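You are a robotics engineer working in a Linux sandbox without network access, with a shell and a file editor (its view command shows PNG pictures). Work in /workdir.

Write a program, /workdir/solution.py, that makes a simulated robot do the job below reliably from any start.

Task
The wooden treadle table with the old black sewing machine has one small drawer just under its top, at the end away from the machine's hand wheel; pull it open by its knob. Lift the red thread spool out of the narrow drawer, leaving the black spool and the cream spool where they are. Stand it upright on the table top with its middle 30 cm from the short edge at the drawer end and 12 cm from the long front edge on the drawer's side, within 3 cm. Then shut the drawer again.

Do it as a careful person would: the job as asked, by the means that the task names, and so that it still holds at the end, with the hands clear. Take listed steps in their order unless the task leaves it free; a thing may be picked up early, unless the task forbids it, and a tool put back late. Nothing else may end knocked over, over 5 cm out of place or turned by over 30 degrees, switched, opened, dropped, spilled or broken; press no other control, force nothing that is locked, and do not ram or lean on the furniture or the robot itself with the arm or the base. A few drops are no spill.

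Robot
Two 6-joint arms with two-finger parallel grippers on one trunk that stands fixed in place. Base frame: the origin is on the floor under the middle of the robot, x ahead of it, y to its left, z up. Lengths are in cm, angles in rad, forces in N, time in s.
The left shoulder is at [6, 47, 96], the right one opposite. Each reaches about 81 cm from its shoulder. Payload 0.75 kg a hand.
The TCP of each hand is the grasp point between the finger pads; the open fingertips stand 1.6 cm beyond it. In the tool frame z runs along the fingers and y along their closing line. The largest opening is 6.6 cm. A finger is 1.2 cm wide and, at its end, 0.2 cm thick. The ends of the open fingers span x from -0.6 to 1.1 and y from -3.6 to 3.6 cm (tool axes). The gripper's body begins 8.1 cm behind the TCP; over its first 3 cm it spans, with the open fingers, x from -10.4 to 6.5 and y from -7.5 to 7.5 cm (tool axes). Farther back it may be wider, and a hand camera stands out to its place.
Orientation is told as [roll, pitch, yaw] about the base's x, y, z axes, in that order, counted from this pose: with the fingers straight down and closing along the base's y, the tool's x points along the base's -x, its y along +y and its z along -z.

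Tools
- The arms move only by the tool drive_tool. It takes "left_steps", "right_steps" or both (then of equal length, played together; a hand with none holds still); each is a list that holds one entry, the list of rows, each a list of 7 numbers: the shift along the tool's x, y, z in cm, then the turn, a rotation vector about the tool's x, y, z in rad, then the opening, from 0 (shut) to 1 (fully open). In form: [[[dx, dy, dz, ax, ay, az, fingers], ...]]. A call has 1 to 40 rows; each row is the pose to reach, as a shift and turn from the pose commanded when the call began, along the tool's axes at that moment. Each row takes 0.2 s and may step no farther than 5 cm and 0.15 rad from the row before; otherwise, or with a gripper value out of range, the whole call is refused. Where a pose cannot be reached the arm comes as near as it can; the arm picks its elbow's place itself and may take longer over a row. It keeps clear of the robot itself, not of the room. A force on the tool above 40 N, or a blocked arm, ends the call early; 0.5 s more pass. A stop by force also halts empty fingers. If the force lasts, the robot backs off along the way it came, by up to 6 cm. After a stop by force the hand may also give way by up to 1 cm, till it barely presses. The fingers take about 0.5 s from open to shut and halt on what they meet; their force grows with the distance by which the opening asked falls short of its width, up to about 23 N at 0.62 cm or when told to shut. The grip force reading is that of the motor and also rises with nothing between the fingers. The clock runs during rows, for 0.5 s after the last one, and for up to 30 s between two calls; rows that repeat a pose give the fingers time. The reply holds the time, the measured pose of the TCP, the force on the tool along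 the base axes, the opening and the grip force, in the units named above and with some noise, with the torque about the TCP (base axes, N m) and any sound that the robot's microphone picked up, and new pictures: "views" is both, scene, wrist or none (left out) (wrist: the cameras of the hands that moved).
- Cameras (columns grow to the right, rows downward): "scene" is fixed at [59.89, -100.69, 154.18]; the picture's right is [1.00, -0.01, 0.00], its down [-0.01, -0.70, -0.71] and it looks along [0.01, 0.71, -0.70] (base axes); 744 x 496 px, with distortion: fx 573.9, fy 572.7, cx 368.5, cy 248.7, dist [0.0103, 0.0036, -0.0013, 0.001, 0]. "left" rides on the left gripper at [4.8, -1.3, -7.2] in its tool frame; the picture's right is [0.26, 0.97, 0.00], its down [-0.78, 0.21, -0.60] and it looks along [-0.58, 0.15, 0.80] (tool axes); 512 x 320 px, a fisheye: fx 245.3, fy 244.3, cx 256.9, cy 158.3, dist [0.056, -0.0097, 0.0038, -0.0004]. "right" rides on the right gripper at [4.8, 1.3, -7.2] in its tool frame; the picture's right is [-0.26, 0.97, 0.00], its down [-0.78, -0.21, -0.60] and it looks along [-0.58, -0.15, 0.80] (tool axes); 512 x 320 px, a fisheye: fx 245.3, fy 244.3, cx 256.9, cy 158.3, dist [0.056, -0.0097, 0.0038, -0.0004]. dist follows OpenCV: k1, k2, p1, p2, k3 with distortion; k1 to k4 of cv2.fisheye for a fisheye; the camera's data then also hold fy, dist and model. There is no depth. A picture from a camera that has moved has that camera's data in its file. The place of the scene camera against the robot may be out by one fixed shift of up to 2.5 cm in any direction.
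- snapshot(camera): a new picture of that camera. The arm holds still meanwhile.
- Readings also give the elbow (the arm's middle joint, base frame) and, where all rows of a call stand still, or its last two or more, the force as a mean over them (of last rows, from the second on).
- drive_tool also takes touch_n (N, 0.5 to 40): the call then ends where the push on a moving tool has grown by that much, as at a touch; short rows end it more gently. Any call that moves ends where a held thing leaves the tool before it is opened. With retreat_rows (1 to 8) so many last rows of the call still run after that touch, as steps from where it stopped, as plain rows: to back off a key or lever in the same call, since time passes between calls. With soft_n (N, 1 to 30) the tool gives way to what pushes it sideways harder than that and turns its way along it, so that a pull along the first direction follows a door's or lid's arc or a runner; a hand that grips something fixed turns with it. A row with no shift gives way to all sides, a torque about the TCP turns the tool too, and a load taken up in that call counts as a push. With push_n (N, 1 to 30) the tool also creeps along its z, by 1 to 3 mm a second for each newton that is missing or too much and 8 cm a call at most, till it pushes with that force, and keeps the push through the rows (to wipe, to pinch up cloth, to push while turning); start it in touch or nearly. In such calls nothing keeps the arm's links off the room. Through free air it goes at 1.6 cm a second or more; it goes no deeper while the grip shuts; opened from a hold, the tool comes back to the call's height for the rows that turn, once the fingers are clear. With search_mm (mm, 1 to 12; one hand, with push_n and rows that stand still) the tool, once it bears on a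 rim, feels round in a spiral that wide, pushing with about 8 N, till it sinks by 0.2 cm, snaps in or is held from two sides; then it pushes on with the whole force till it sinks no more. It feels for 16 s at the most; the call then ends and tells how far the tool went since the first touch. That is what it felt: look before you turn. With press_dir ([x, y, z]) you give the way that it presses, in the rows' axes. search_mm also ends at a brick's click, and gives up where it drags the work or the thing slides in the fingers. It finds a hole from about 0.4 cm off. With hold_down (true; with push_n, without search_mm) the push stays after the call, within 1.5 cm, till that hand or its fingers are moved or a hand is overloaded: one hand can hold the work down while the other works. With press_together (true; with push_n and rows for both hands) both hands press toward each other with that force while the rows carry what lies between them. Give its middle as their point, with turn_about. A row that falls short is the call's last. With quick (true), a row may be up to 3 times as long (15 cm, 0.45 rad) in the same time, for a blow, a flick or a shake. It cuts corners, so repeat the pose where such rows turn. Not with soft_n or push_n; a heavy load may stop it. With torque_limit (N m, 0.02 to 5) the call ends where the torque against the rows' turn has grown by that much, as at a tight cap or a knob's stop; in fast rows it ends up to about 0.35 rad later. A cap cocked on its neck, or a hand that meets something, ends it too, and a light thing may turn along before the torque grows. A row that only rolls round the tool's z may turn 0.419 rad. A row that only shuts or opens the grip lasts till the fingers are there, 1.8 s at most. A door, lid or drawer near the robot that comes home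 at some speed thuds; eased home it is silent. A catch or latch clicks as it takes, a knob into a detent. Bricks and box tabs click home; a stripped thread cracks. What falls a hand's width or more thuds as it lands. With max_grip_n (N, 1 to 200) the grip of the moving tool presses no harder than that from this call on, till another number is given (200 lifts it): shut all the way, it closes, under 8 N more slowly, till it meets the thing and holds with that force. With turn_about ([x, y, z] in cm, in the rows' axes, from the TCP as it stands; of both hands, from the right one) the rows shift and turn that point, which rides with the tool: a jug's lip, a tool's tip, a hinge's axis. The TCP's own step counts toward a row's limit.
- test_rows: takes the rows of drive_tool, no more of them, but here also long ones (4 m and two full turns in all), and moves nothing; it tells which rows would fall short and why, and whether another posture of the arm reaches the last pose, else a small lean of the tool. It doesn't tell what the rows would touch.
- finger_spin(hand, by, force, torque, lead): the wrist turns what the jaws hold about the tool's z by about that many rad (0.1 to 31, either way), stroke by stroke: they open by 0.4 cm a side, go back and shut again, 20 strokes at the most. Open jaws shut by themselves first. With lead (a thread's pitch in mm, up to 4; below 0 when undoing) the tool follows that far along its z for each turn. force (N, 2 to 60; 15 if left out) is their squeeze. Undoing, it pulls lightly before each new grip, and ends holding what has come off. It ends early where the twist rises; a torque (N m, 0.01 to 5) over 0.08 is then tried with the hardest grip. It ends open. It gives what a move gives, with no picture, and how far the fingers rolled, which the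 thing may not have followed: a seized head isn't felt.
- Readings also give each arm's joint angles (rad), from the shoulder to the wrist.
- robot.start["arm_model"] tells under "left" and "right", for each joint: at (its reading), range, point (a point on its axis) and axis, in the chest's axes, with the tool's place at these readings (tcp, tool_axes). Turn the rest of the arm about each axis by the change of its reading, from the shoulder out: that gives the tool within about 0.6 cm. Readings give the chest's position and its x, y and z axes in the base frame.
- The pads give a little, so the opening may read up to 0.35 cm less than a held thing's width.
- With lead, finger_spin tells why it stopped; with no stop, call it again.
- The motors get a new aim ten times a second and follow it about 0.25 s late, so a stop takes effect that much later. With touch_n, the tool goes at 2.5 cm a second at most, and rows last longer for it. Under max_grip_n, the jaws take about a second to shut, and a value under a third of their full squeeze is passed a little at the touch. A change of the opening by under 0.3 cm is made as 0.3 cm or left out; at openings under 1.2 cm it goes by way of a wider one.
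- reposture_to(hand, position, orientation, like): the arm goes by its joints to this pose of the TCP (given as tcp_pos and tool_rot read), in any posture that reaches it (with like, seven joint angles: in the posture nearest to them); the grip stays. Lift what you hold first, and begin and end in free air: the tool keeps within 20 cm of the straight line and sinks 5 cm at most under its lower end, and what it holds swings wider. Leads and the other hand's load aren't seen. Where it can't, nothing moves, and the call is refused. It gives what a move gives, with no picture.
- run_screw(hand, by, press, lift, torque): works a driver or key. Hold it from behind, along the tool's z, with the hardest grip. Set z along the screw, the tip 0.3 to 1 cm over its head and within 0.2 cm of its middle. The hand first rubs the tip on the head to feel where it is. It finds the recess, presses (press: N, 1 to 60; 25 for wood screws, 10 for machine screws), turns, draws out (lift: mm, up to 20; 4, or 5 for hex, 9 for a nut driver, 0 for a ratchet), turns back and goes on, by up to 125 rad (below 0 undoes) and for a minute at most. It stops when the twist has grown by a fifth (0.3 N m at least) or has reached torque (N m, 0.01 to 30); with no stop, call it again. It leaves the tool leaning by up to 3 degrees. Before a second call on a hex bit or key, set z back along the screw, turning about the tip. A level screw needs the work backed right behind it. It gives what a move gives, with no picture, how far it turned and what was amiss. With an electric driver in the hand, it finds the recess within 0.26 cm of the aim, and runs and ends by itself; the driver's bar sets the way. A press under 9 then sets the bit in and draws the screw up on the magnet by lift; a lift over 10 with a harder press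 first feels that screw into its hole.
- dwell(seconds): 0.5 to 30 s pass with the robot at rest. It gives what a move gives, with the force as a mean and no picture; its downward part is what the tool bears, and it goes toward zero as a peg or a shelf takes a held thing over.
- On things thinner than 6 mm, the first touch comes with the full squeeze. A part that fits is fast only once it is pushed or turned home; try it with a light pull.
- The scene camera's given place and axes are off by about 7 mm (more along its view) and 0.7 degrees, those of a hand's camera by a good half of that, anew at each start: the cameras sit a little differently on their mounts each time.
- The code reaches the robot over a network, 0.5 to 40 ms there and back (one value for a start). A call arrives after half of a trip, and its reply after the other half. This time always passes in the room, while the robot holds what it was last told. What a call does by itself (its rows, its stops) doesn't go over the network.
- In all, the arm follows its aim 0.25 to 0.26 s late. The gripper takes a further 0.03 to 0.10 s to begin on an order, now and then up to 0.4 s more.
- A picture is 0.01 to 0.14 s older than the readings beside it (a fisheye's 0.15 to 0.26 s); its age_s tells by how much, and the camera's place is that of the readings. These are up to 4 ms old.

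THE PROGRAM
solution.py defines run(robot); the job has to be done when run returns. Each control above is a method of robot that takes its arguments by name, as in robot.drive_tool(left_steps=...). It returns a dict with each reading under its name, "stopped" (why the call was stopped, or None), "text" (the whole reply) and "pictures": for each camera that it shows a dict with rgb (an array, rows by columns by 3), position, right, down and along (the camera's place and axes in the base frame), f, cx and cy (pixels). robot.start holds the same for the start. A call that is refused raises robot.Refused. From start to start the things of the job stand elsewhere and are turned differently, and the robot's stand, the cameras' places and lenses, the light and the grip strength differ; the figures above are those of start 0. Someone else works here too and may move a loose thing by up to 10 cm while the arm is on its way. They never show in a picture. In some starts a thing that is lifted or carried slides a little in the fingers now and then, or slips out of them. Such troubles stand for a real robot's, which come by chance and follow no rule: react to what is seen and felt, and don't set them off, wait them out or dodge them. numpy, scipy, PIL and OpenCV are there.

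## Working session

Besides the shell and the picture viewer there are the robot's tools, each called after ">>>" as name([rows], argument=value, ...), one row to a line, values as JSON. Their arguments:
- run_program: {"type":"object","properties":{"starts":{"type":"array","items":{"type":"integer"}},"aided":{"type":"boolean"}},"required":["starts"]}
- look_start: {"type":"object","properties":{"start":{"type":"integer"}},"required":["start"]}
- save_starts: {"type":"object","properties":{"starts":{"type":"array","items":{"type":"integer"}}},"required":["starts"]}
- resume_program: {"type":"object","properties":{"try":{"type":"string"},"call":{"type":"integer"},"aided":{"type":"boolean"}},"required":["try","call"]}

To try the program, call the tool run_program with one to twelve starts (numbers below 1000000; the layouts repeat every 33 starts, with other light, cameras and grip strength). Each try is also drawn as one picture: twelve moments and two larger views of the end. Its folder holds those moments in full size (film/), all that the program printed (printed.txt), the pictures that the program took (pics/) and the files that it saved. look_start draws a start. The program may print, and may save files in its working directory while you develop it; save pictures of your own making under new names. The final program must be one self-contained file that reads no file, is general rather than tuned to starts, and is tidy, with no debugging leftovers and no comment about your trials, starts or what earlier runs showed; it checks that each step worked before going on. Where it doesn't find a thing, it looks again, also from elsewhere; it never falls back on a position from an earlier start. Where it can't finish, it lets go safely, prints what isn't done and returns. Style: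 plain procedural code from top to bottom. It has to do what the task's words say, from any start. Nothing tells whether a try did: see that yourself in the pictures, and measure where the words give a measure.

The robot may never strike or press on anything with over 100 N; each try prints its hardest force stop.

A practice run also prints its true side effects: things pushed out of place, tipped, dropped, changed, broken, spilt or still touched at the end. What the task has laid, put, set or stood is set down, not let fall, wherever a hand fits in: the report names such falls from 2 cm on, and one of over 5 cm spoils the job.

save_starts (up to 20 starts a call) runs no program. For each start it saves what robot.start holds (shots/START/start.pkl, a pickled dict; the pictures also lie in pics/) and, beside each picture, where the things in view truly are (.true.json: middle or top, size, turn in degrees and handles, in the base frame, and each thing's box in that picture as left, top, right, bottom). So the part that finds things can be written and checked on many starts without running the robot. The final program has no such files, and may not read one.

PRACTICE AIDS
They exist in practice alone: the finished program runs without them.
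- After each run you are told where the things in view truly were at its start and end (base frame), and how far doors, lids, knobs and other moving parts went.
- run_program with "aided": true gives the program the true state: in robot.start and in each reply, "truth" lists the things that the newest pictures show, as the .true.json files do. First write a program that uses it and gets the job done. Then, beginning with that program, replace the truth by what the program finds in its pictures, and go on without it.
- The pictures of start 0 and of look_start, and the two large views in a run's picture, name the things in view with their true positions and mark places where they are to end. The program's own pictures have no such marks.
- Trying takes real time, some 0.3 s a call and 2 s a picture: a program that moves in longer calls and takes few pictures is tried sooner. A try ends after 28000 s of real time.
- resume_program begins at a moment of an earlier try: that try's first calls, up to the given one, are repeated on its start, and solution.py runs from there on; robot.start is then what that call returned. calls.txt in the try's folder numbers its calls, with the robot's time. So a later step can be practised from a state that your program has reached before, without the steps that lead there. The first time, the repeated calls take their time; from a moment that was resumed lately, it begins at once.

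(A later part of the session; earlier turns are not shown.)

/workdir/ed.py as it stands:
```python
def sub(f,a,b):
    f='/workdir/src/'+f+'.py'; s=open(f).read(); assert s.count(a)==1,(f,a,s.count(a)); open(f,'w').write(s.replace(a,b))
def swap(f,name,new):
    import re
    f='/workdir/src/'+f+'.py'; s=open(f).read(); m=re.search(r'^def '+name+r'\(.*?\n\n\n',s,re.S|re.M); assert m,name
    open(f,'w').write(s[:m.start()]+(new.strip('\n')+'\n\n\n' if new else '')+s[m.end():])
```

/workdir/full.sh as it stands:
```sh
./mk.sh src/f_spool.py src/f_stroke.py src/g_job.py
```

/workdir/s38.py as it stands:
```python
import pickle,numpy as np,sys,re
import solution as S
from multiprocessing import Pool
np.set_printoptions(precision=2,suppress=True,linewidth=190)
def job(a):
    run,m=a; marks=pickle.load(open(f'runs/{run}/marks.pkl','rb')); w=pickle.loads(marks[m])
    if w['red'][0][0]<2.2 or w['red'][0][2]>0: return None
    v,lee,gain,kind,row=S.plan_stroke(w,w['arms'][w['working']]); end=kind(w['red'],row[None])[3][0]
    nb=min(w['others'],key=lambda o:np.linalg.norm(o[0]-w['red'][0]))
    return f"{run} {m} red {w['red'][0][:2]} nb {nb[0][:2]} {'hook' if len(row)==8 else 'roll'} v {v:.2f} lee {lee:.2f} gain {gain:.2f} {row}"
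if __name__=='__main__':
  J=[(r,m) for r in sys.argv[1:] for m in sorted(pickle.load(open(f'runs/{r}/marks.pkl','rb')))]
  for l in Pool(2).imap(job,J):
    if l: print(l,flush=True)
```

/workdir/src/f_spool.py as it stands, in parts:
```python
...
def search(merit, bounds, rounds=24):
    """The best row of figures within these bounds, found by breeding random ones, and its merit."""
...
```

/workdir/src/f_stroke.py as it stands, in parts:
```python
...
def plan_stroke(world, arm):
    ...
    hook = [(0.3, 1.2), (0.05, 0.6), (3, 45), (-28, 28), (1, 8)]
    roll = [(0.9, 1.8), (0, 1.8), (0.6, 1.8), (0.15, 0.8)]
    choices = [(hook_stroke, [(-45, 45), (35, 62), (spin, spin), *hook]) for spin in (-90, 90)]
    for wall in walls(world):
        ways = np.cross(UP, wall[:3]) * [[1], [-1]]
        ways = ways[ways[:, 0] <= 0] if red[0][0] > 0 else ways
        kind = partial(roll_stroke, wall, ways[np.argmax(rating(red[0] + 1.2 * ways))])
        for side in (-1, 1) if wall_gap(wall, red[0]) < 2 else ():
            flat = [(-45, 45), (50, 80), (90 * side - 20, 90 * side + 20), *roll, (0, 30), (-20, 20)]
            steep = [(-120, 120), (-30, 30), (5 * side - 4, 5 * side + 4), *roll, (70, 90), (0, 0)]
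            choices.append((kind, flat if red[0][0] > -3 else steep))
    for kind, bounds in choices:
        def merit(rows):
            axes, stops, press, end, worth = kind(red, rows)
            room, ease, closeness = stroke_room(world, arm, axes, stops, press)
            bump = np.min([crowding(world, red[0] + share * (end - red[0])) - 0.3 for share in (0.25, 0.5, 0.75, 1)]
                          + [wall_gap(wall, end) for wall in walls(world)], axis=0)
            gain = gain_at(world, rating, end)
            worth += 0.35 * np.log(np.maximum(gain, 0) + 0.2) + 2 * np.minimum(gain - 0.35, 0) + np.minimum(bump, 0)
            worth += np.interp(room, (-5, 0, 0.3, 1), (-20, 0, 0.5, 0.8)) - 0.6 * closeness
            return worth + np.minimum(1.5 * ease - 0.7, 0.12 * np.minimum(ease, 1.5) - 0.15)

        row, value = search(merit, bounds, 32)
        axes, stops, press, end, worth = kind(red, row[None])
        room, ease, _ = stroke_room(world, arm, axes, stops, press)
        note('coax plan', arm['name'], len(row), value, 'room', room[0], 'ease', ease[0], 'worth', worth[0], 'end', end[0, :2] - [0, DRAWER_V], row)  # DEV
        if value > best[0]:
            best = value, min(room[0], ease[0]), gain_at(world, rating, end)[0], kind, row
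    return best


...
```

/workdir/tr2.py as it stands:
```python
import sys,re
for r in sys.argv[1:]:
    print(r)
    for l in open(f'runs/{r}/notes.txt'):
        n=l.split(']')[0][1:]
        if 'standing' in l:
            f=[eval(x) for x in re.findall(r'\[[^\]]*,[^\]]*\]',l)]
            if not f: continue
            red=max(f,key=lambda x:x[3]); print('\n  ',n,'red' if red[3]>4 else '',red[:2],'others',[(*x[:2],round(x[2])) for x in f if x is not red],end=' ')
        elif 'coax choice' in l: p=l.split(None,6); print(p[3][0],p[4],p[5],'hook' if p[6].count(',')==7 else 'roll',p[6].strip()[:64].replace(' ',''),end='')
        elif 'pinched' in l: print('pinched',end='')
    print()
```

```bash
cd /workdir && cat > /tmp/e.py <<'E'
from ed import *
sub('f_stroke','(90 * side - 20, 90 * side + 20)','(90 * side - 9, 90 * side + 9)')
E
PYTHONPATH=. python3 /tmp/e.py && ./full.sh && python3 s38.py 073_start742 073_start709 073_start676 073_start643 073_start610 | cut -c10-
```

```text
742 66 red [ 4.93 -8.89] nb [-1.06 -8.42] roll v -0.38 lee -0.04 gain 0.66 [ 9.86 55.05 98.97  1.15  0.49  0.66  0.62 24.99 16.21]
742 97 red [ 4.57 -8.36] nb [-1.5  -8.48] roll v -0.27 lee -0.08 gain 1.50 [ 17.98  58.29  88.69   1.26   1.5    1.5    0.56  17.24 -11.91]
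742 121 red [ 4.6  -8.35] nb [-1.49 -8.45] roll v -0.39 lee -0.11 gain 1.37 [ 18.31  57.13  91.87   1.32   1.44   1.37   0.6   10.02 -16.09]
742 151 red [ 3.92 -8.43] nb [-2.12 -8.4 ] roll v -0.11 lee 0.13 gain 0.87 [11.45 54.28 95.36  0.95  0.74  0.87  0.69 14.22 15.96]
742 181 red [ 4.01 -8.45] nb [-2.73 -8.92] roll v -0.08 lee 0.14 gain 0.81 [10.46 54.16 95.36  0.95  0.67  0.81  0.66 12.54 -5.72]
742 211 red [ 3.08 -8.32] nb [-3.2  -8.92] roll v -0.11 lee 0.15 gain 0.69 [ 9.81 53.86 94.43  0.95  0.67  0.81  0.78 24.15 -0.69]
742 239 red [ 3.49 -8.37] nb [-3.23 -8.8 ] roll v -0.04 lee 0.13 gain 0.84 [ 9.83 54.54 97.15  0.97  0.66  0.82  0.64 23.06 -4.5 ]
742 265 red [ 3.49 -8.47] nb [-3.23 -8.81] roll v -0.13 lee 0.11 gain 0.78 [10.26 54.17 93.71  0.94  0.7   0.78  0.67 12.82  3.92]
742 294 red [ 2.48 -8.41] nb [-3.79 -8.8 ] hook v 0.36 lee 0.04 gain 9.14 [ 11.26  62.   -90.     0.61   0.08  20.61  25.6    7.88]
709 51 red [ 5.01 -8.83] nb [-1.09 -8.48] roll v -0.40 lee -0.04 gain 0.64 [11.28 54.43 96.85  1.15  0.48  0.64  0.74 22.07 -4.77]
709 82 red [ 5.52 -8.78] nb [-1.52 -8.68] roll v -0.63 lee -0.11 gain 0.61 [14.55 57.54 97.81  1.23  0.89  0.61  0.61 21.28  1.42]
709 110 red [ 5.07 -8.55] nb [-1.55 -8.68] roll v -0.61 lee -0.08 gain 0.61 [10.71 55.45 97.15  1.11  0.45  0.61  0.67 19.98 11.88]
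709 141 red [ 4.59 -8.28] nb [-1.69 -8.65] roll v -0.22 lee 0.01 gain 0.78 [10.38 54.75 96.84  1.07  0.62  0.75  0.6  12.31 10.09]
709 170 red [ 4.65 -8.33] nb [-2.   -8.43] roll v -0.20 lee 0.00 gain 0.77 [10.65 54.53 96.64  1.08  0.58  0.73  0.77 12.86 10.68]
709 202 red [ 4.21 -8.47] nb [-2.86 -8.7 ] roll v -0.09 lee 0.03 gain 0.85 [ 17.02  56.11  96.54   1.19   1.25   0.85   0.62   9.76 -15.99]
709 230 red [ 3.51 -8.37] nb [-2.95 -8.49] roll v -0.04 lee 0.14 gain 0.87 [10.53 54.58 97.25  0.97  0.7   0.85  0.67 15.13  4.36]
709 260 red [ 2.39 -8.43] nb [-2.96 -8.49] hook v 0.35 lee 0.07 gain 8.55 [ 17.29  61.98 -90.     0.38   0.14  20.53  23.96   7.45]
676 50 red [ 5.02 -8.99] nb [-0.98 -8.45] roll v -0.39 lee -0.05 gain 0.69 [10.61 54.6  97.45  1.16  0.53  0.69  0.73 13.14  4.05]
676 81 red [ 4.68 -8.39] nb [-1.19 -8.45] roll v -0.30 lee -0.12 gain 1.52 [ 16.01  59.49  81.49   1.39   1.52   1.52   0.6   10.83 -10.84]
676 112 red [ 4.82 -8.4 ] nb [-1.4  -8.67] roll v -0.51 lee -0.07 gain 0.61 [17.24 55.6  98.52  1.22  1.02  0.6   0.8  25.6   0.35]
676 144 red [ 4.85 -8.44] nb [-1.85 -8.48] roll v -0.35 lee 0.01 gain 0.60 [  9.68  54.81 -83.67   1.12   0.47   0.6    0.71  13.8   14.51]
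676 174 red [ 4.72 -8.45] nb [-2.51 -8.55] roll v -0.05 lee 0.07 gain 0.88 [ 17.8   56.64  98.39   1.15   0.96   0.88   0.61  22.72 -11.69]
676 206 red [ 4.   -8.46] nb [-2.59 -8.59] roll v -0.05 lee 0.14 gain 0.83 [ 9.87 54.56 97.33  0.97  0.67  0.83  0.69 22.54 -7.16]
676 237 red [ 4.17 -8.41] nb [-3.11 -8.65] roll v -0.03 lee 0.03 gain 0.72 [10.84 55.75 95.42  1.19  1.11  0.72  0.63 16.83 19.11]
676 267 red [ 3.18 -8.4 ] nb [-3.1  -8.68] roll v -0.07 lee 0.15 gain 0.84 [ 11.52  53.48  93.23   0.94   0.73   0.85   0.75  18.94 -19.45]
643 68 red [ 5.   -8.79] nb [-1.06 -8.48] roll v -0.43 lee -0.05 gain 0.65 [11.   54.89 98.33  1.16  0.52  0.65  0.6  16.21  5.31]
643 99 red [ 4.58 -8.37] nb [-1.37 -8.45] roll v -0.26 lee -0.08 gain 1.42 [18.52 57.39 91.41  1.25  1.43  1.42  0.59 15.03 -5.09]
643 128 red [ 4.51 -8.37] nb [-1.75 -8.73] roll v -0.38 lee 0.04 gain 0.68 [ 11.    54.55 -84.29   0.99   0.56   0.65   0.76   9.46  10.23]
643 159 red [ 3.73 -8.41] nb [-2.4  -8.59] roll v -0.06 lee 0.15 gain 0.85 [10.63 53.97 95.16  0.96  0.7   0.85  0.73 17.55 -1.57]
643 189 red [ 2.84 -8.43] nb [-2.39 -8.45] hook v -0.22 lee -0.02 gain 7.68 [10.29 62.   90.    0.3   0.05 21.3  28.    6.64]
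610 50 red [ 5.12 -8.86] nb [-1.04 -8.51] roll v -0.46 lee -0.05 gain 0.61 [11.11 54.88 97.17  1.13  0.47  0.61  0.77 17.97  5.66]
610 81 red [ 4.68 -8.38] nb [-1.03 -8.48] roll v -0.35 lee -0.13 gain 1.39 [16.02 60.59 81.    1.29  1.44  1.39  0.59 15.92 -9.08]
610 111 red [ 4.63 -8.4 ] nb [-1.22 -8.45] roll v -0.39 lee -0.11 gain 1.36 [17.14 56.6  87.59  1.43  1.35  1.36  0.63 16.86 -3.7 ]
610 140 red [ 4.77 -8.34] nb [-1.83 -8.59] roll v -0.37 lee -0.02 gain 0.64 [ 11.23  55.53 -81.     1.13   0.51   0.6    0.75  18.4   19.28]
610 172 red [ 4.69 -8.45] nb [-2.49 -8.62] roll v -0.08 lee 0.04 gain 0.64 [11.25 55.8  95.63  1.18  1.02  0.64  0.69 13.76 -8.31]
610 203 red [ 3.97 -8.19] nb [-2.46 -8.68] roll v -0.05 lee 0.15 gain 0.86 [ 10.22  54.24  96.14   0.96   0.68   0.83   0.79  14.38 -12.44]
610 233 red [ 3.14 -8.38] nb [-2.84 -8.37] roll v 0.10 lee 0.12 gain 0.89 [16.51 56.37 84.35  1.14  0.99  0.96  0.64 15.68 -0.07]
610 262 red [ 2.2  -8.39] nb [-2.87 -8.34] hook v 0.42 lee 0.08 gain 8.56 [ 16.64  61.92 -90.     0.62   0.11  20.56  26.21   8.  ]
```

```bash
cd /workdir && cat > /tmp/e.py <<'E'
from ed import *
sub('f_stroke','(-20, 0, 0.5, 0.8)','(-35, 0, 0.5, 0.8)')
E
PYTHONPATH=. python3 /tmp/e.py && ./full.sh && python3 s38.py 073_start742 073_start676 073_start643 073_start610 073_start617 069_start584| cut -c10-
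```

```text
742 66 red [ 4.93 -8.89] nb [-1.06 -8.42] roll v -0.50 lee -0.05 gain 0.75 [10.59 54.44 96.73  1.15  0.6   0.75  0.78 28.58 -4.57]
742 97 red [ 4.57 -8.36] nb [-1.5  -8.48] roll v -0.17 lee 0.04 gain 0.75 [ 9.78 54.95 98.53  1.06  0.55  0.72  0.8  24.02 12.28]
742 121 red [ 4.6  -8.35] nb [-1.49 -8.45] roll v -0.26 lee 0.02 gain 0.70 [ 9.97 54.96 96.96  1.04  0.5   0.66  0.73  8.44 -1.5 ]
742 151 red [ 3.92 -8.43] nb [-2.12 -8.4 ] roll v -0.17 lee 0.04 gain 0.75 [ 17.51  55.39  93.13   1.15   0.83   0.75   0.64   3.54 -18.67]
742 181 red [ 4.01 -8.45] nb [-2.73 -8.92] roll v -0.08 lee 0.13 gain 0.85 [ 9.73 54.64 97.15  0.97  0.69  0.85  0.7  16.24 -6.87]
742 211 red [ 3.08 -8.32] nb [-3.2  -8.92] roll v -0.14 lee 0.15 gain 0.70 [12.11 53.27 91.79  0.93  0.76  0.83  0.62 11.05 12.1 ]
742 239 red [ 3.49 -8.37] nb [-3.23 -8.8 ] roll v -0.04 lee 0.15 gain 0.85 [10.41 53.96 95.    0.95  0.69  0.83  0.61 16.22 19.82]
742 265 red [ 3.49 -8.47] nb [-3.23 -8.81] roll v -0.14 lee 0.12 gain 0.88 [ 11.37  53.92  92.58   0.93   0.79   0.92   0.61  24.8  -17.09]
742 294 red [ 2.48 -8.41] nb [-3.79 -8.8 ] hook v 0.41 lee 0.05 gain 9.28 [ 15.46  61.99 -90.     0.37   0.12  20.64  21.17   8.  ]
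676 50 red [ 5.02 -8.99] nb [-0.98 -8.45] roll v -0.77 lee -0.00 gain 0.60 [  9.16  54.04 -84.92   1.07   0.23   0.6    0.66  18.41   3.92]
676 81 red [ 4.68 -8.39] nb [-1.19 -8.45] roll v -0.23 lee 0.04 gain 0.63 [10.14 54.87 98.35  1.07  0.46  0.62  0.65 16.97 11.68]
676 112 red [ 4.82 -8.4 ] nb [-1.4  -8.67] roll v -0.30 lee 0.00 gain 0.63 [11.18 54.55 96.5   1.08  0.47  0.62  0.6   5.93  0.31]
676 144 red [ 4.85 -8.44] nb [-1.85 -8.48] roll v -0.23 lee 0.02 gain 0.66 [16.05 55.38 97.89  1.13  0.61  0.66  0.71 19.21  2.4 ]
676 174 red [ 4.72 -8.45] nb [-2.51 -8.55] roll v -0.03 lee 0.07 gain 0.60 [ 15.36  57.34  96.78   1.23   1.28   0.6    0.62  13.66 -10.26]
676 206 red [ 4.   -8.46] nb [-2.59 -8.59] roll v -0.05 lee 0.13 gain 0.85 [10.08 54.67 97.7   0.97  0.68  0.85  0.68 23.73  5.71]
676 237 red [ 4.17 -8.41] nb [-3.11 -8.65] roll v -0.01 lee 0.22 gain 0.60 [ 16.26  56.63  98.4    1.     0.88   0.6    0.71  24.55 -12.04]
676 267 red [ 3.18 -8.4 ] nb [-3.1  -8.68] roll v -0.05 lee 0.15 gain 0.84 [10.04 53.89 94.77  0.95  0.69  0.83  0.71 22.05 -8.15]
643 68 red [ 5.   -8.79] nb [-1.06 -8.48] roll v -0.53 lee -0.03 gain 0.60 [10.26 55.14 96.25  1.06  0.43  0.6   0.65 15.93 10.3 ]
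643 99 red [ 4.58 -8.37] nb [-1.37 -8.45] roll v -0.46 lee -0.00 gain 1.39 [ 20.02  58.31  92.27   1.24   1.41   1.39   0.29  17.79 -11.24]
643 128 red [ 4.51 -8.37] nb [-1.75 -8.73] roll v -0.17 lee 0.02 gain 0.86 [11.11 54.65 97.57  1.09  0.7   0.86  0.62 14.12 12.25]
643 159 red [ 3.73 -8.41] nb [-2.4  -8.59] roll v -0.07 lee 0.15 gain 0.86 [11.02 53.75 94.27  0.95  0.72  0.86  0.68  7.3  -6.  ]
643 189 red [ 2.84 -8.43] nb [-2.39 -8.45] hook v -0.28 lee 0.07 gain 2.29 [  8.8   61.97 -90.     0.31   0.14  20.66  28.     2.61]
610 50 red [ 5.12 -8.86] nb [-1.04 -8.51] roll v -0.63 lee -0.06 gain 0.61 [10.79 55.1  98.9   1.16  0.45  0.61  0.59 20.45 10.66]
610 81 red [ 4.68 -8.38] nb [-1.03 -8.48] roll v -0.36 lee 0.01 gain 0.62 [ 10.69  54.13 -83.22   1.08   0.49   0.6    0.61  15.85   7.3 ]
610 111 red [ 4.63 -8.4 ] nb [-1.22 -8.45] roll v -0.37 lee 0.00 gain 0.63 [ 11.87  54.6  -81.7    1.07   0.53   0.63   0.63  12.72   9.81]
610 140 red [ 4.77 -8.34] nb [-1.83 -8.59] roll v -0.23 lee 0.01 gain 0.67 [10.46 54.3  96.38  1.1   0.48  0.63  0.6  14.38 -3.82]
610 172 red [ 4.69 -8.45] nb [-2.49 -8.62] roll v -0.11 lee 0.03 gain 0.73 [10.9  54.76 95.58  1.11  0.69  0.73  0.66  9.49  4.88]
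610 203 red [ 3.97 -8.19] nb [-2.46 -8.68] roll v -0.05 lee 0.14 gain 0.89 [ 10.57  54.23  96.11   0.96   0.7    0.86   0.79  26.76 -17.19]
610 233 red [ 3.14 -8.38] nb [-2.84 -8.37] roll v 0.11 lee 0.05 gain 0.85 [ 16.51  57.67  81.     1.23   1.11   0.83   0.6   20.95 -13.65]
610 262 red [ 2.2  -8.39] nb [-2.87 -8.34] hook v 0.42 lee 0.09 gain 8.51 [ 16.14  62.   -90.     0.63   0.13  20.43  26.84   7.91]
617 53 red [  4.2  -13.51] nb [-1.07 -8.48] roll v -0.18 lee 0.01 gain 0.95 [  0.43  54.04 -85.85   1.11   0.8    0.95   0.6   20.52  17.69]
617 83 red [  3.59 -14.33] nb [-1.11 -8.45] roll v -0.11 lee 0.07 gain 0.88 [-5.13 54.88 98.48  1.03  0.83  0.88  0.78 28.83 16.8 ]
584 51 red [  4.2  -13.49] nb [-1.07 -8.48] roll v -0.29 lee 0.12 gain 0.60 [ -2.1   52.81 -90.67   0.95   0.43   0.6    0.62  25.66  -8.82]
584 81 red [  3.5  -14.35] nb [-1.31 -8.46] roll v -0.07 lee 0.08 gain 1.01 [ -1.84  55.25 -81.3    1.04   0.92   1.01   0.67  10.23  20.  ]
584 111 red [  3.53 -14.32] nb [-1.35 -8.42] roll v -0.06 lee 0.05 gain 1.11 [ -3.48  55.3  -81.     1.08   1.     1.13   0.68  23.02 -20.  ]
584 128 red [  3.49 -14.32] nb [-1.36 -8.46] roll v -0.17 lee 0.19 gain 0.60 [ -1.86  55.17 -83.66   0.9    0.49   0.6    0.61  15.19  11.85]
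584 156 red [  2.8  -14.09] nb [-1.48 -8.45] hook v 0.72 lee 0.07 gain 8.39 [  0.09  62.   -90.     0.63   0.11  20.03  -5.37   7.98]
```

```bash
cd /workdir && cat > /tmp/e.py <<'E'
from ed import *
sub('f_stroke','search(merit, bounds, 32)','search(merit, bounds, 40)')
E
PYTHONPATH=. python3 /tmp/e.py && ./full.sh && python3 -c "print([(s,s%33) for s in (775,1006,1039,1072,1105,650,683,716,664,672,749,697)])"
```

```text
[(775, 16), (1006, 16), (1039, 16), (1072, 16), (1105, 16), (650, 23), (683, 23), (716, 23), (664, 4), (672, 12), (749, 23), (697, 4)]
```

>>> run_program(starts=[775,1006,1039,1072,1105,650,683,716,664,672,749,697])

```text
start 775: the program ran to its end; ended at 889 s after 344 calls; force stops 2, the hardest at 45 N; side effects: none; picture: runs/074_start775/film.png
truly, at the start (base frame, cm): treadle table drawer middle [59.1, 5.8, 68.4], slid to 0.0 (shut 0.0, open 22.5); treadle table top top [75.5, -16.5, 76.0], turned -70.0 degrees
truly, at the end (base frame, cm): treadle table drawer middle [59.1, 5.8, 68.4], slid to -0.0 (shut 0.0, open 22.5); thread spool middle [63.7, -12.3, 78.5], turned 109.0 degrees; treadle table top top [75.5, -16.5, 76.0], turned -70.0 degrees
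truly, parts that move: treadle table drawer slides from 0 (shut) to 225 (open) mm: 0 at the start, 0 to 225 on the way, -0 at the end; old sewing machine hand wheel turns from 0 (shut) to 360 (open) degrees: -0 at the start, -0 to -0 on the way, -0 at the end
The red spool stands at its place and the drawer is shut.

start 1006: the program ran to its end; ended at 761 s after 309 calls; force stops 1, the hardest at 40 N; side effects: none; picture: runs/074_start1006/film.png
truly, at the start (base frame, cm): treadle table drawer middle [59.1, 5.8, 68.4], slid to 0.0 (shut 0.0, open 22.5); treadle table top top [75.5, -16.5, 76.0], turned -70.0 degrees
truly, at the end (base frame, cm): treadle table drawer middle [59.1, 5.8, 68.4], slid to -0.0 (shut 0.0, open 22.5); thread spool middle [63.7, -12.3, 78.5], turned 113.0 degrees; treadle table top top [75.5, -16.5, 76.0], turned -70.0 degrees
truly, parts that move: treadle table drawer slides from 0 (shut) to 225 (open) mm: 0 at the start, 0 to 225 on the way, -0 at the end; old sewing machine hand wheel turns from 0 (shut) to 360 (open) degrees: -0 at the start, -0 to -0 on the way, -0 at the end
The red spool stands at its place and the drawer is shut.

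start 1039: the program ran to its end; ended at 769 s after 305 calls; force stops 0; side effects: none; picture: runs/074_start1039/film.png
truly, at the start (base frame, cm): treadle table drawer middle [59.1, 5.8, 68.4], slid to 0.0 (shut 0.0, open 22.5); treadle table top top [75.5, -16.5, 76.0], turned -70.0 degrees
truly, at the end (base frame, cm): treadle table drawer middle [59.1, 5.8, 68.4], slid to -0.0 (shut 0.0, open 22.5); thread spool middle [63.2, -12.3, 78.5], turned 104.0 degrees; treadle table top top [75.5, -16.5, 76.0], turned -70.0 degrees
truly, parts that move: treadle table drawer slides from 0 (shut) to 225 (open) mm: 0 at the start, 0 to 225 on the way, -0 at the end; old sewing machine hand wheel turns from 0 (shut) to 360 (open) degrees: -0 at the start, -0 to -0 on the way, -0 at the end
The red spool stands at its place and the drawer is shut.

start 1072: the program ran to its end; ended at 876 s after 365 calls; force stops 1, the hardest at 40 N; side effects: none; picture: runs/074_start1072/film.png
truly, at the start (base frame, cm): treadle table drawer middle [59.1, 5.8, 68.4], slid to 0.0 (shut 0.0, open 22.5); treadle table top top [75.5, -16.5, 76.0], turned -70.0 degrees
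truly, at the end (base frame, cm): treadle table drawer middle [59.1, 5.8, 68.4], slid to -0.0 (shut 0.0, open 22.5); thread spool middle [63.7, -12.3, 78.5], turned -169.0 degrees; treadle table top top [75.5, -16.5, 76.0], turned -70.0 degrees
truly, parts that move: treadle table drawer slides from 0 (shut) to 225 (open) mm: 0 at the start, 0 to 225 on the way, -0 at the end; old sewing machine hand wheel turns from 0 (shut) to 360 (open) degrees: -0 at the start, -0 to -0 on the way, -0 at the end
The red spool stands at its place and the drawer is shut.

start 1105: the program ran to its end; ended at 919 s after 372 calls; force stops 0; side effects: none; picture: runs/074_start1105/film.png
truly, at the start (base frame, cm): treadle table drawer middle [59.1, 5.8, 68.4], slid to 0.0 (shut 0.0, open 22.5); treadle table top top [75.5, -16.5, 76.0], turned -70.0 degrees
truly, at the end (base frame, cm): treadle table drawer middle [59.1, 5.8, 68.4], slid to -0.0 (shut 0.0, open 22.5); thread spool middle [63.3, -12.4, 78.5], turned 179.0 degrees; treadle table top top [75.5, -16.5, 76.0], turned -70.0 degrees
truly, parts that move: treadle table drawer slides from 0 (shut) to 225 (open) mm: 0 at the start, 0 to 225 on the way, -0 at the end; old sewing machine hand wheel turns from 0 (shut) to 360 (open) degrees: -0 at the start, -0 to -0 on the way, -0 at the end
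The red spool stands at its place and the drawer is shut.

start 650: the program ran to its end; ended at 616 s after 262 calls; force stops 0; side effects: none; picture: runs/074_start650/film.png
truly, at the start (base frame, cm): treadle table drawer middle [60.1, -2.3, 68.4], slid to 0.0 (shut 0.0, open 22.5); treadle table top top [55.9, -29.7, 76.0], turned -115.0 degrees; old sewing machine hand wheel middle [56.9, -54.6, 89.2], turned to -0.0 degrees (shut 0.0, open 360.0)
truly, at the end (base frame, cm): treadle table drawer middle [60.1, -2.3, 68.4], slid to -0.0 (shut 0.0, open 22.5); thread spool middle [51.0, -17.8, 78.5], turned 140.0 degrees; treadle table top top [55.9, -29.7, 76.0], turned -115.0 degrees; old sewing machine hand wheel middle [56.9, -54.6, 89.2], turned to -0.0 degrees (shut 0.0, open 360.0)
truly, parts that move: treadle table drawer slides from 0 (shut) to 225 (open) mm: 0 at the start, 0 to 225 on the way, -0 at the end; old sewing machine hand wheel turns from 0 (shut) to 360 (open) degrees: -0 at the start, -0 to -0 on the way, -0 at the end
The red spool stands at its place and the drawer is shut.

start 683: the program ran to its end; ended at 769 s after 307 calls; force stops 0; side effects: none; picture: runs/074_start683/film.png
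truly, at the start (base frame, cm): treadle table drawer middle [60.1, -2.3, 68.4], slid to 0.0 (shut 0.0, open 22.5); treadle table top top [55.9, -29.7, 76.0], turned -115.0 degrees
truly, at the end (base frame, cm): treadle table drawer middle [60.1, -2.3, 68.4], slid to -0.0 (shut 0.0, open 22.5); thread spool middle [50.8, -17.9, 78.5], turned 153.0 degrees; treadle table top top [55.9, -29.7, 76.0], turned -115.0 degrees; old sewing machine hand wheel middle [56.9, -54.6, 89.2], turned to -0.0 degrees (shut 0.0, open 360.0)
truly, parts that move: treadle table drawer slides from 0 (shut) to 225 (open) mm: 0 at the start, 0 to 225 on the way, -0 at the end; old sewing machine hand wheel turns from 0 (shut) to 360 (open) degrees: -0 at the start, -0 to -0 on the way, -0 at the end
The red spool stands at its place and the drawer is shut.

start 716: the program ran to its end; ended at 756 s after 309 calls; force stops 0; side effects: none; picture: runs/074_start716/film.png
truly, at the start (base frame, cm): treadle table drawer middle [60.1, -2.3, 68.4], slid to 0.0 (shut 0.0, open 22.5); treadle table top top [55.9, -29.7, 76.0], turned -115.0 degrees
truly, at the end (base frame, cm): treadle table drawer middle [60.1, -2.3, 68.4], slid to -0.0 (shut 0.0, open 22.5); thread spool middle [50.9, -17.8, 78.5], turned 143.0 degrees; treadle table top top [55.9, -29.7, 76.0], turned -115.0 degrees; old sewing machine hand wheel middle [56.9, -54.6, 89.2], turned to -0.0 degrees (shut 0.0, open 360.0)
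truly, parts that move: treadle table drawer slides from 0 (shut) to 225 (open) mm: 0 at the start, 0 to 225 on the way, -0 at the end; old sewing machine hand wheel turns from 0 (shut) to 360 (open) degrees: -0 at the start, -0 to -0 on the way, -0 at the end
The red spool stands at its place and the drawer is shut.

start 664: the program ran to its end; ended at 799 s after 327 calls; force stops 0; side effects: none; picture: runs/074_start664/film.png
truly, at the start (base frame, cm): treadle table drawer middle [60.1, -2.3, 68.4], slid to 0.0 (shut 0.0, open 22.5); treadle table top top [55.9, -29.7, 76.0], turned -115.0 degrees
truly, at the end (base frame, cm): treadle table drawer middle [60.1, -2.3, 68.4], slid to -0.0 (shut 0.0, open 22.5); thread spool middle [50.2, -17.9, 78.5], turned -151.0 degrees; treadle table top top [55.9, -29.7, 76.0], turned -115.0 degrees; old sewing machine hand wheel middle [56.9, -54.6, 89.2], turned to -0.0 degrees (shut 0.0, open 360.0)
truly, parts that move: treadle table drawer slides from 0 (shut) to 225 (open) mm: 0 at the start, 0 to 225 on the way, -0 at the end; old sewing machine hand wheel turns from 0 (shut) to 360 (open) degrees: -0 at the start, -0 to -0 on the way, -0 at the end
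The red spool stands at its place and the drawer is shut.

start 672: the program ran to its end; ended at 909 s after 387 calls; force stops 6, the hardest at 40 N; side effects: none; picture: runs/074_start672/film.png
truly, at the start (base frame, cm): treadle table drawer middle [59.1, 5.8, 68.4], slid to 0.0 (shut 0.0, open 22.5); treadle table top top [75.5, -16.5, 76.0], turned -70.0 degrees
truly, at the end (base frame, cm): treadle table drawer middle [59.1, 5.8, 68.4], slid to -0.0 (shut 0.0, open 22.5); thread spool middle [63.8, -12.0, 78.5], turned 43.0 degrees; treadle table top top [75.5, -16.5, 76.0], turned -70.0 degrees
truly, parts that move: treadle table drawer slides from 0 (shut) to 225 (open) mm: 0 at the start, 0 to 225 on the way, -0 at the end; old sewing machine hand wheel turns from 0 (shut) to 360 (open) degrees: -0 at the start, -0 to -0 on the way, -0 at the end
The red spool stands at its place and the drawer is shut.

start 749: the program ran to its end; ended at 610 s after 259 calls; force stops 0; side effects: none; picture: runs/074_start749/film.png
truly, at the start (base frame, cm): treadle table drawer middle [60.1, -2.3, 68.4], slid to 0.0 (shut 0.0, open 22.5); treadle table top top [55.9, -29.7, 76.0], turned -115.0 degrees; old sewing machine hand wheel middle [56.9, -54.6, 89.2], turned to -0.0 degrees (shut 0.0, open 360.0)
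truly, at the end (base frame, cm): treadle table drawer middle [60.1, -2.3, 68.4], slid to -0.0 (shut 0.0, open 22.5); thread spool middle [50.6, -17.8, 78.5], turned 168.0 degrees; treadle table top top [55.9, -29.7, 76.0], turned -115.0 degrees; old sewing machine hand wheel middle [56.9, -54.6, 89.2], turned to -0.0 degrees (shut 0.0, open 360.0)
truly, parts that move: treadle table drawer slides from 0 (shut) to 225 (open) mm: 0 at the start, 0 to 224.5 on the way, -0 at the end; old sewing machine hand wheel turns from 0 (shut) to 360 (open) degrees: -0 at the start, -0 to -0 on the way, -0 at the end
The red spool stands at its place and the drawer is shut.

start 697: the program ran to its end; ended at 795 s after 324 calls; force stops 0; side effects: none; picture: runs/074_start697/film.png
truly, at the start (base frame, cm): treadle table drawer middle [60.1, -2.3, 68.4], slid to 0.0 (shut 0.0, open 22.5); treadle table top top [55.9, -29.7, 76.0], turned -115.0 degrees; old sewing machine hand wheel middle [56.9, -54.6, 89.2], turned to -0.0 degrees (shut 0.0, open 360.0)
truly, at the end (base frame, cm): treadle table drawer middle [60.1, -2.3, 68.4], slid to -0.0 (shut 0.0, open 22.5); thread spool middle [50.4, -18.1, 78.5], turned -125.0 degrees; treadle table top top [55.9, -29.7, 76.0], turned -115.0 degrees; old sewing machine hand wheel middle [56.9, -54.6, 89.2], turned to -0.0 degrees (shut 0.0, open 360.0)
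truly, parts that move: treadle table drawer slides from 0 (shut) to 225 (open) mm: 0 at the start, 0 to 225 on the way, -0 at the end; old sewing machine hand wheel turns from 0 (shut) to 360 (open) degrees: -0 at the start, -0 to -0 on the way, -0 at the end
The red spool stands at its place and the drawer is shut.
```

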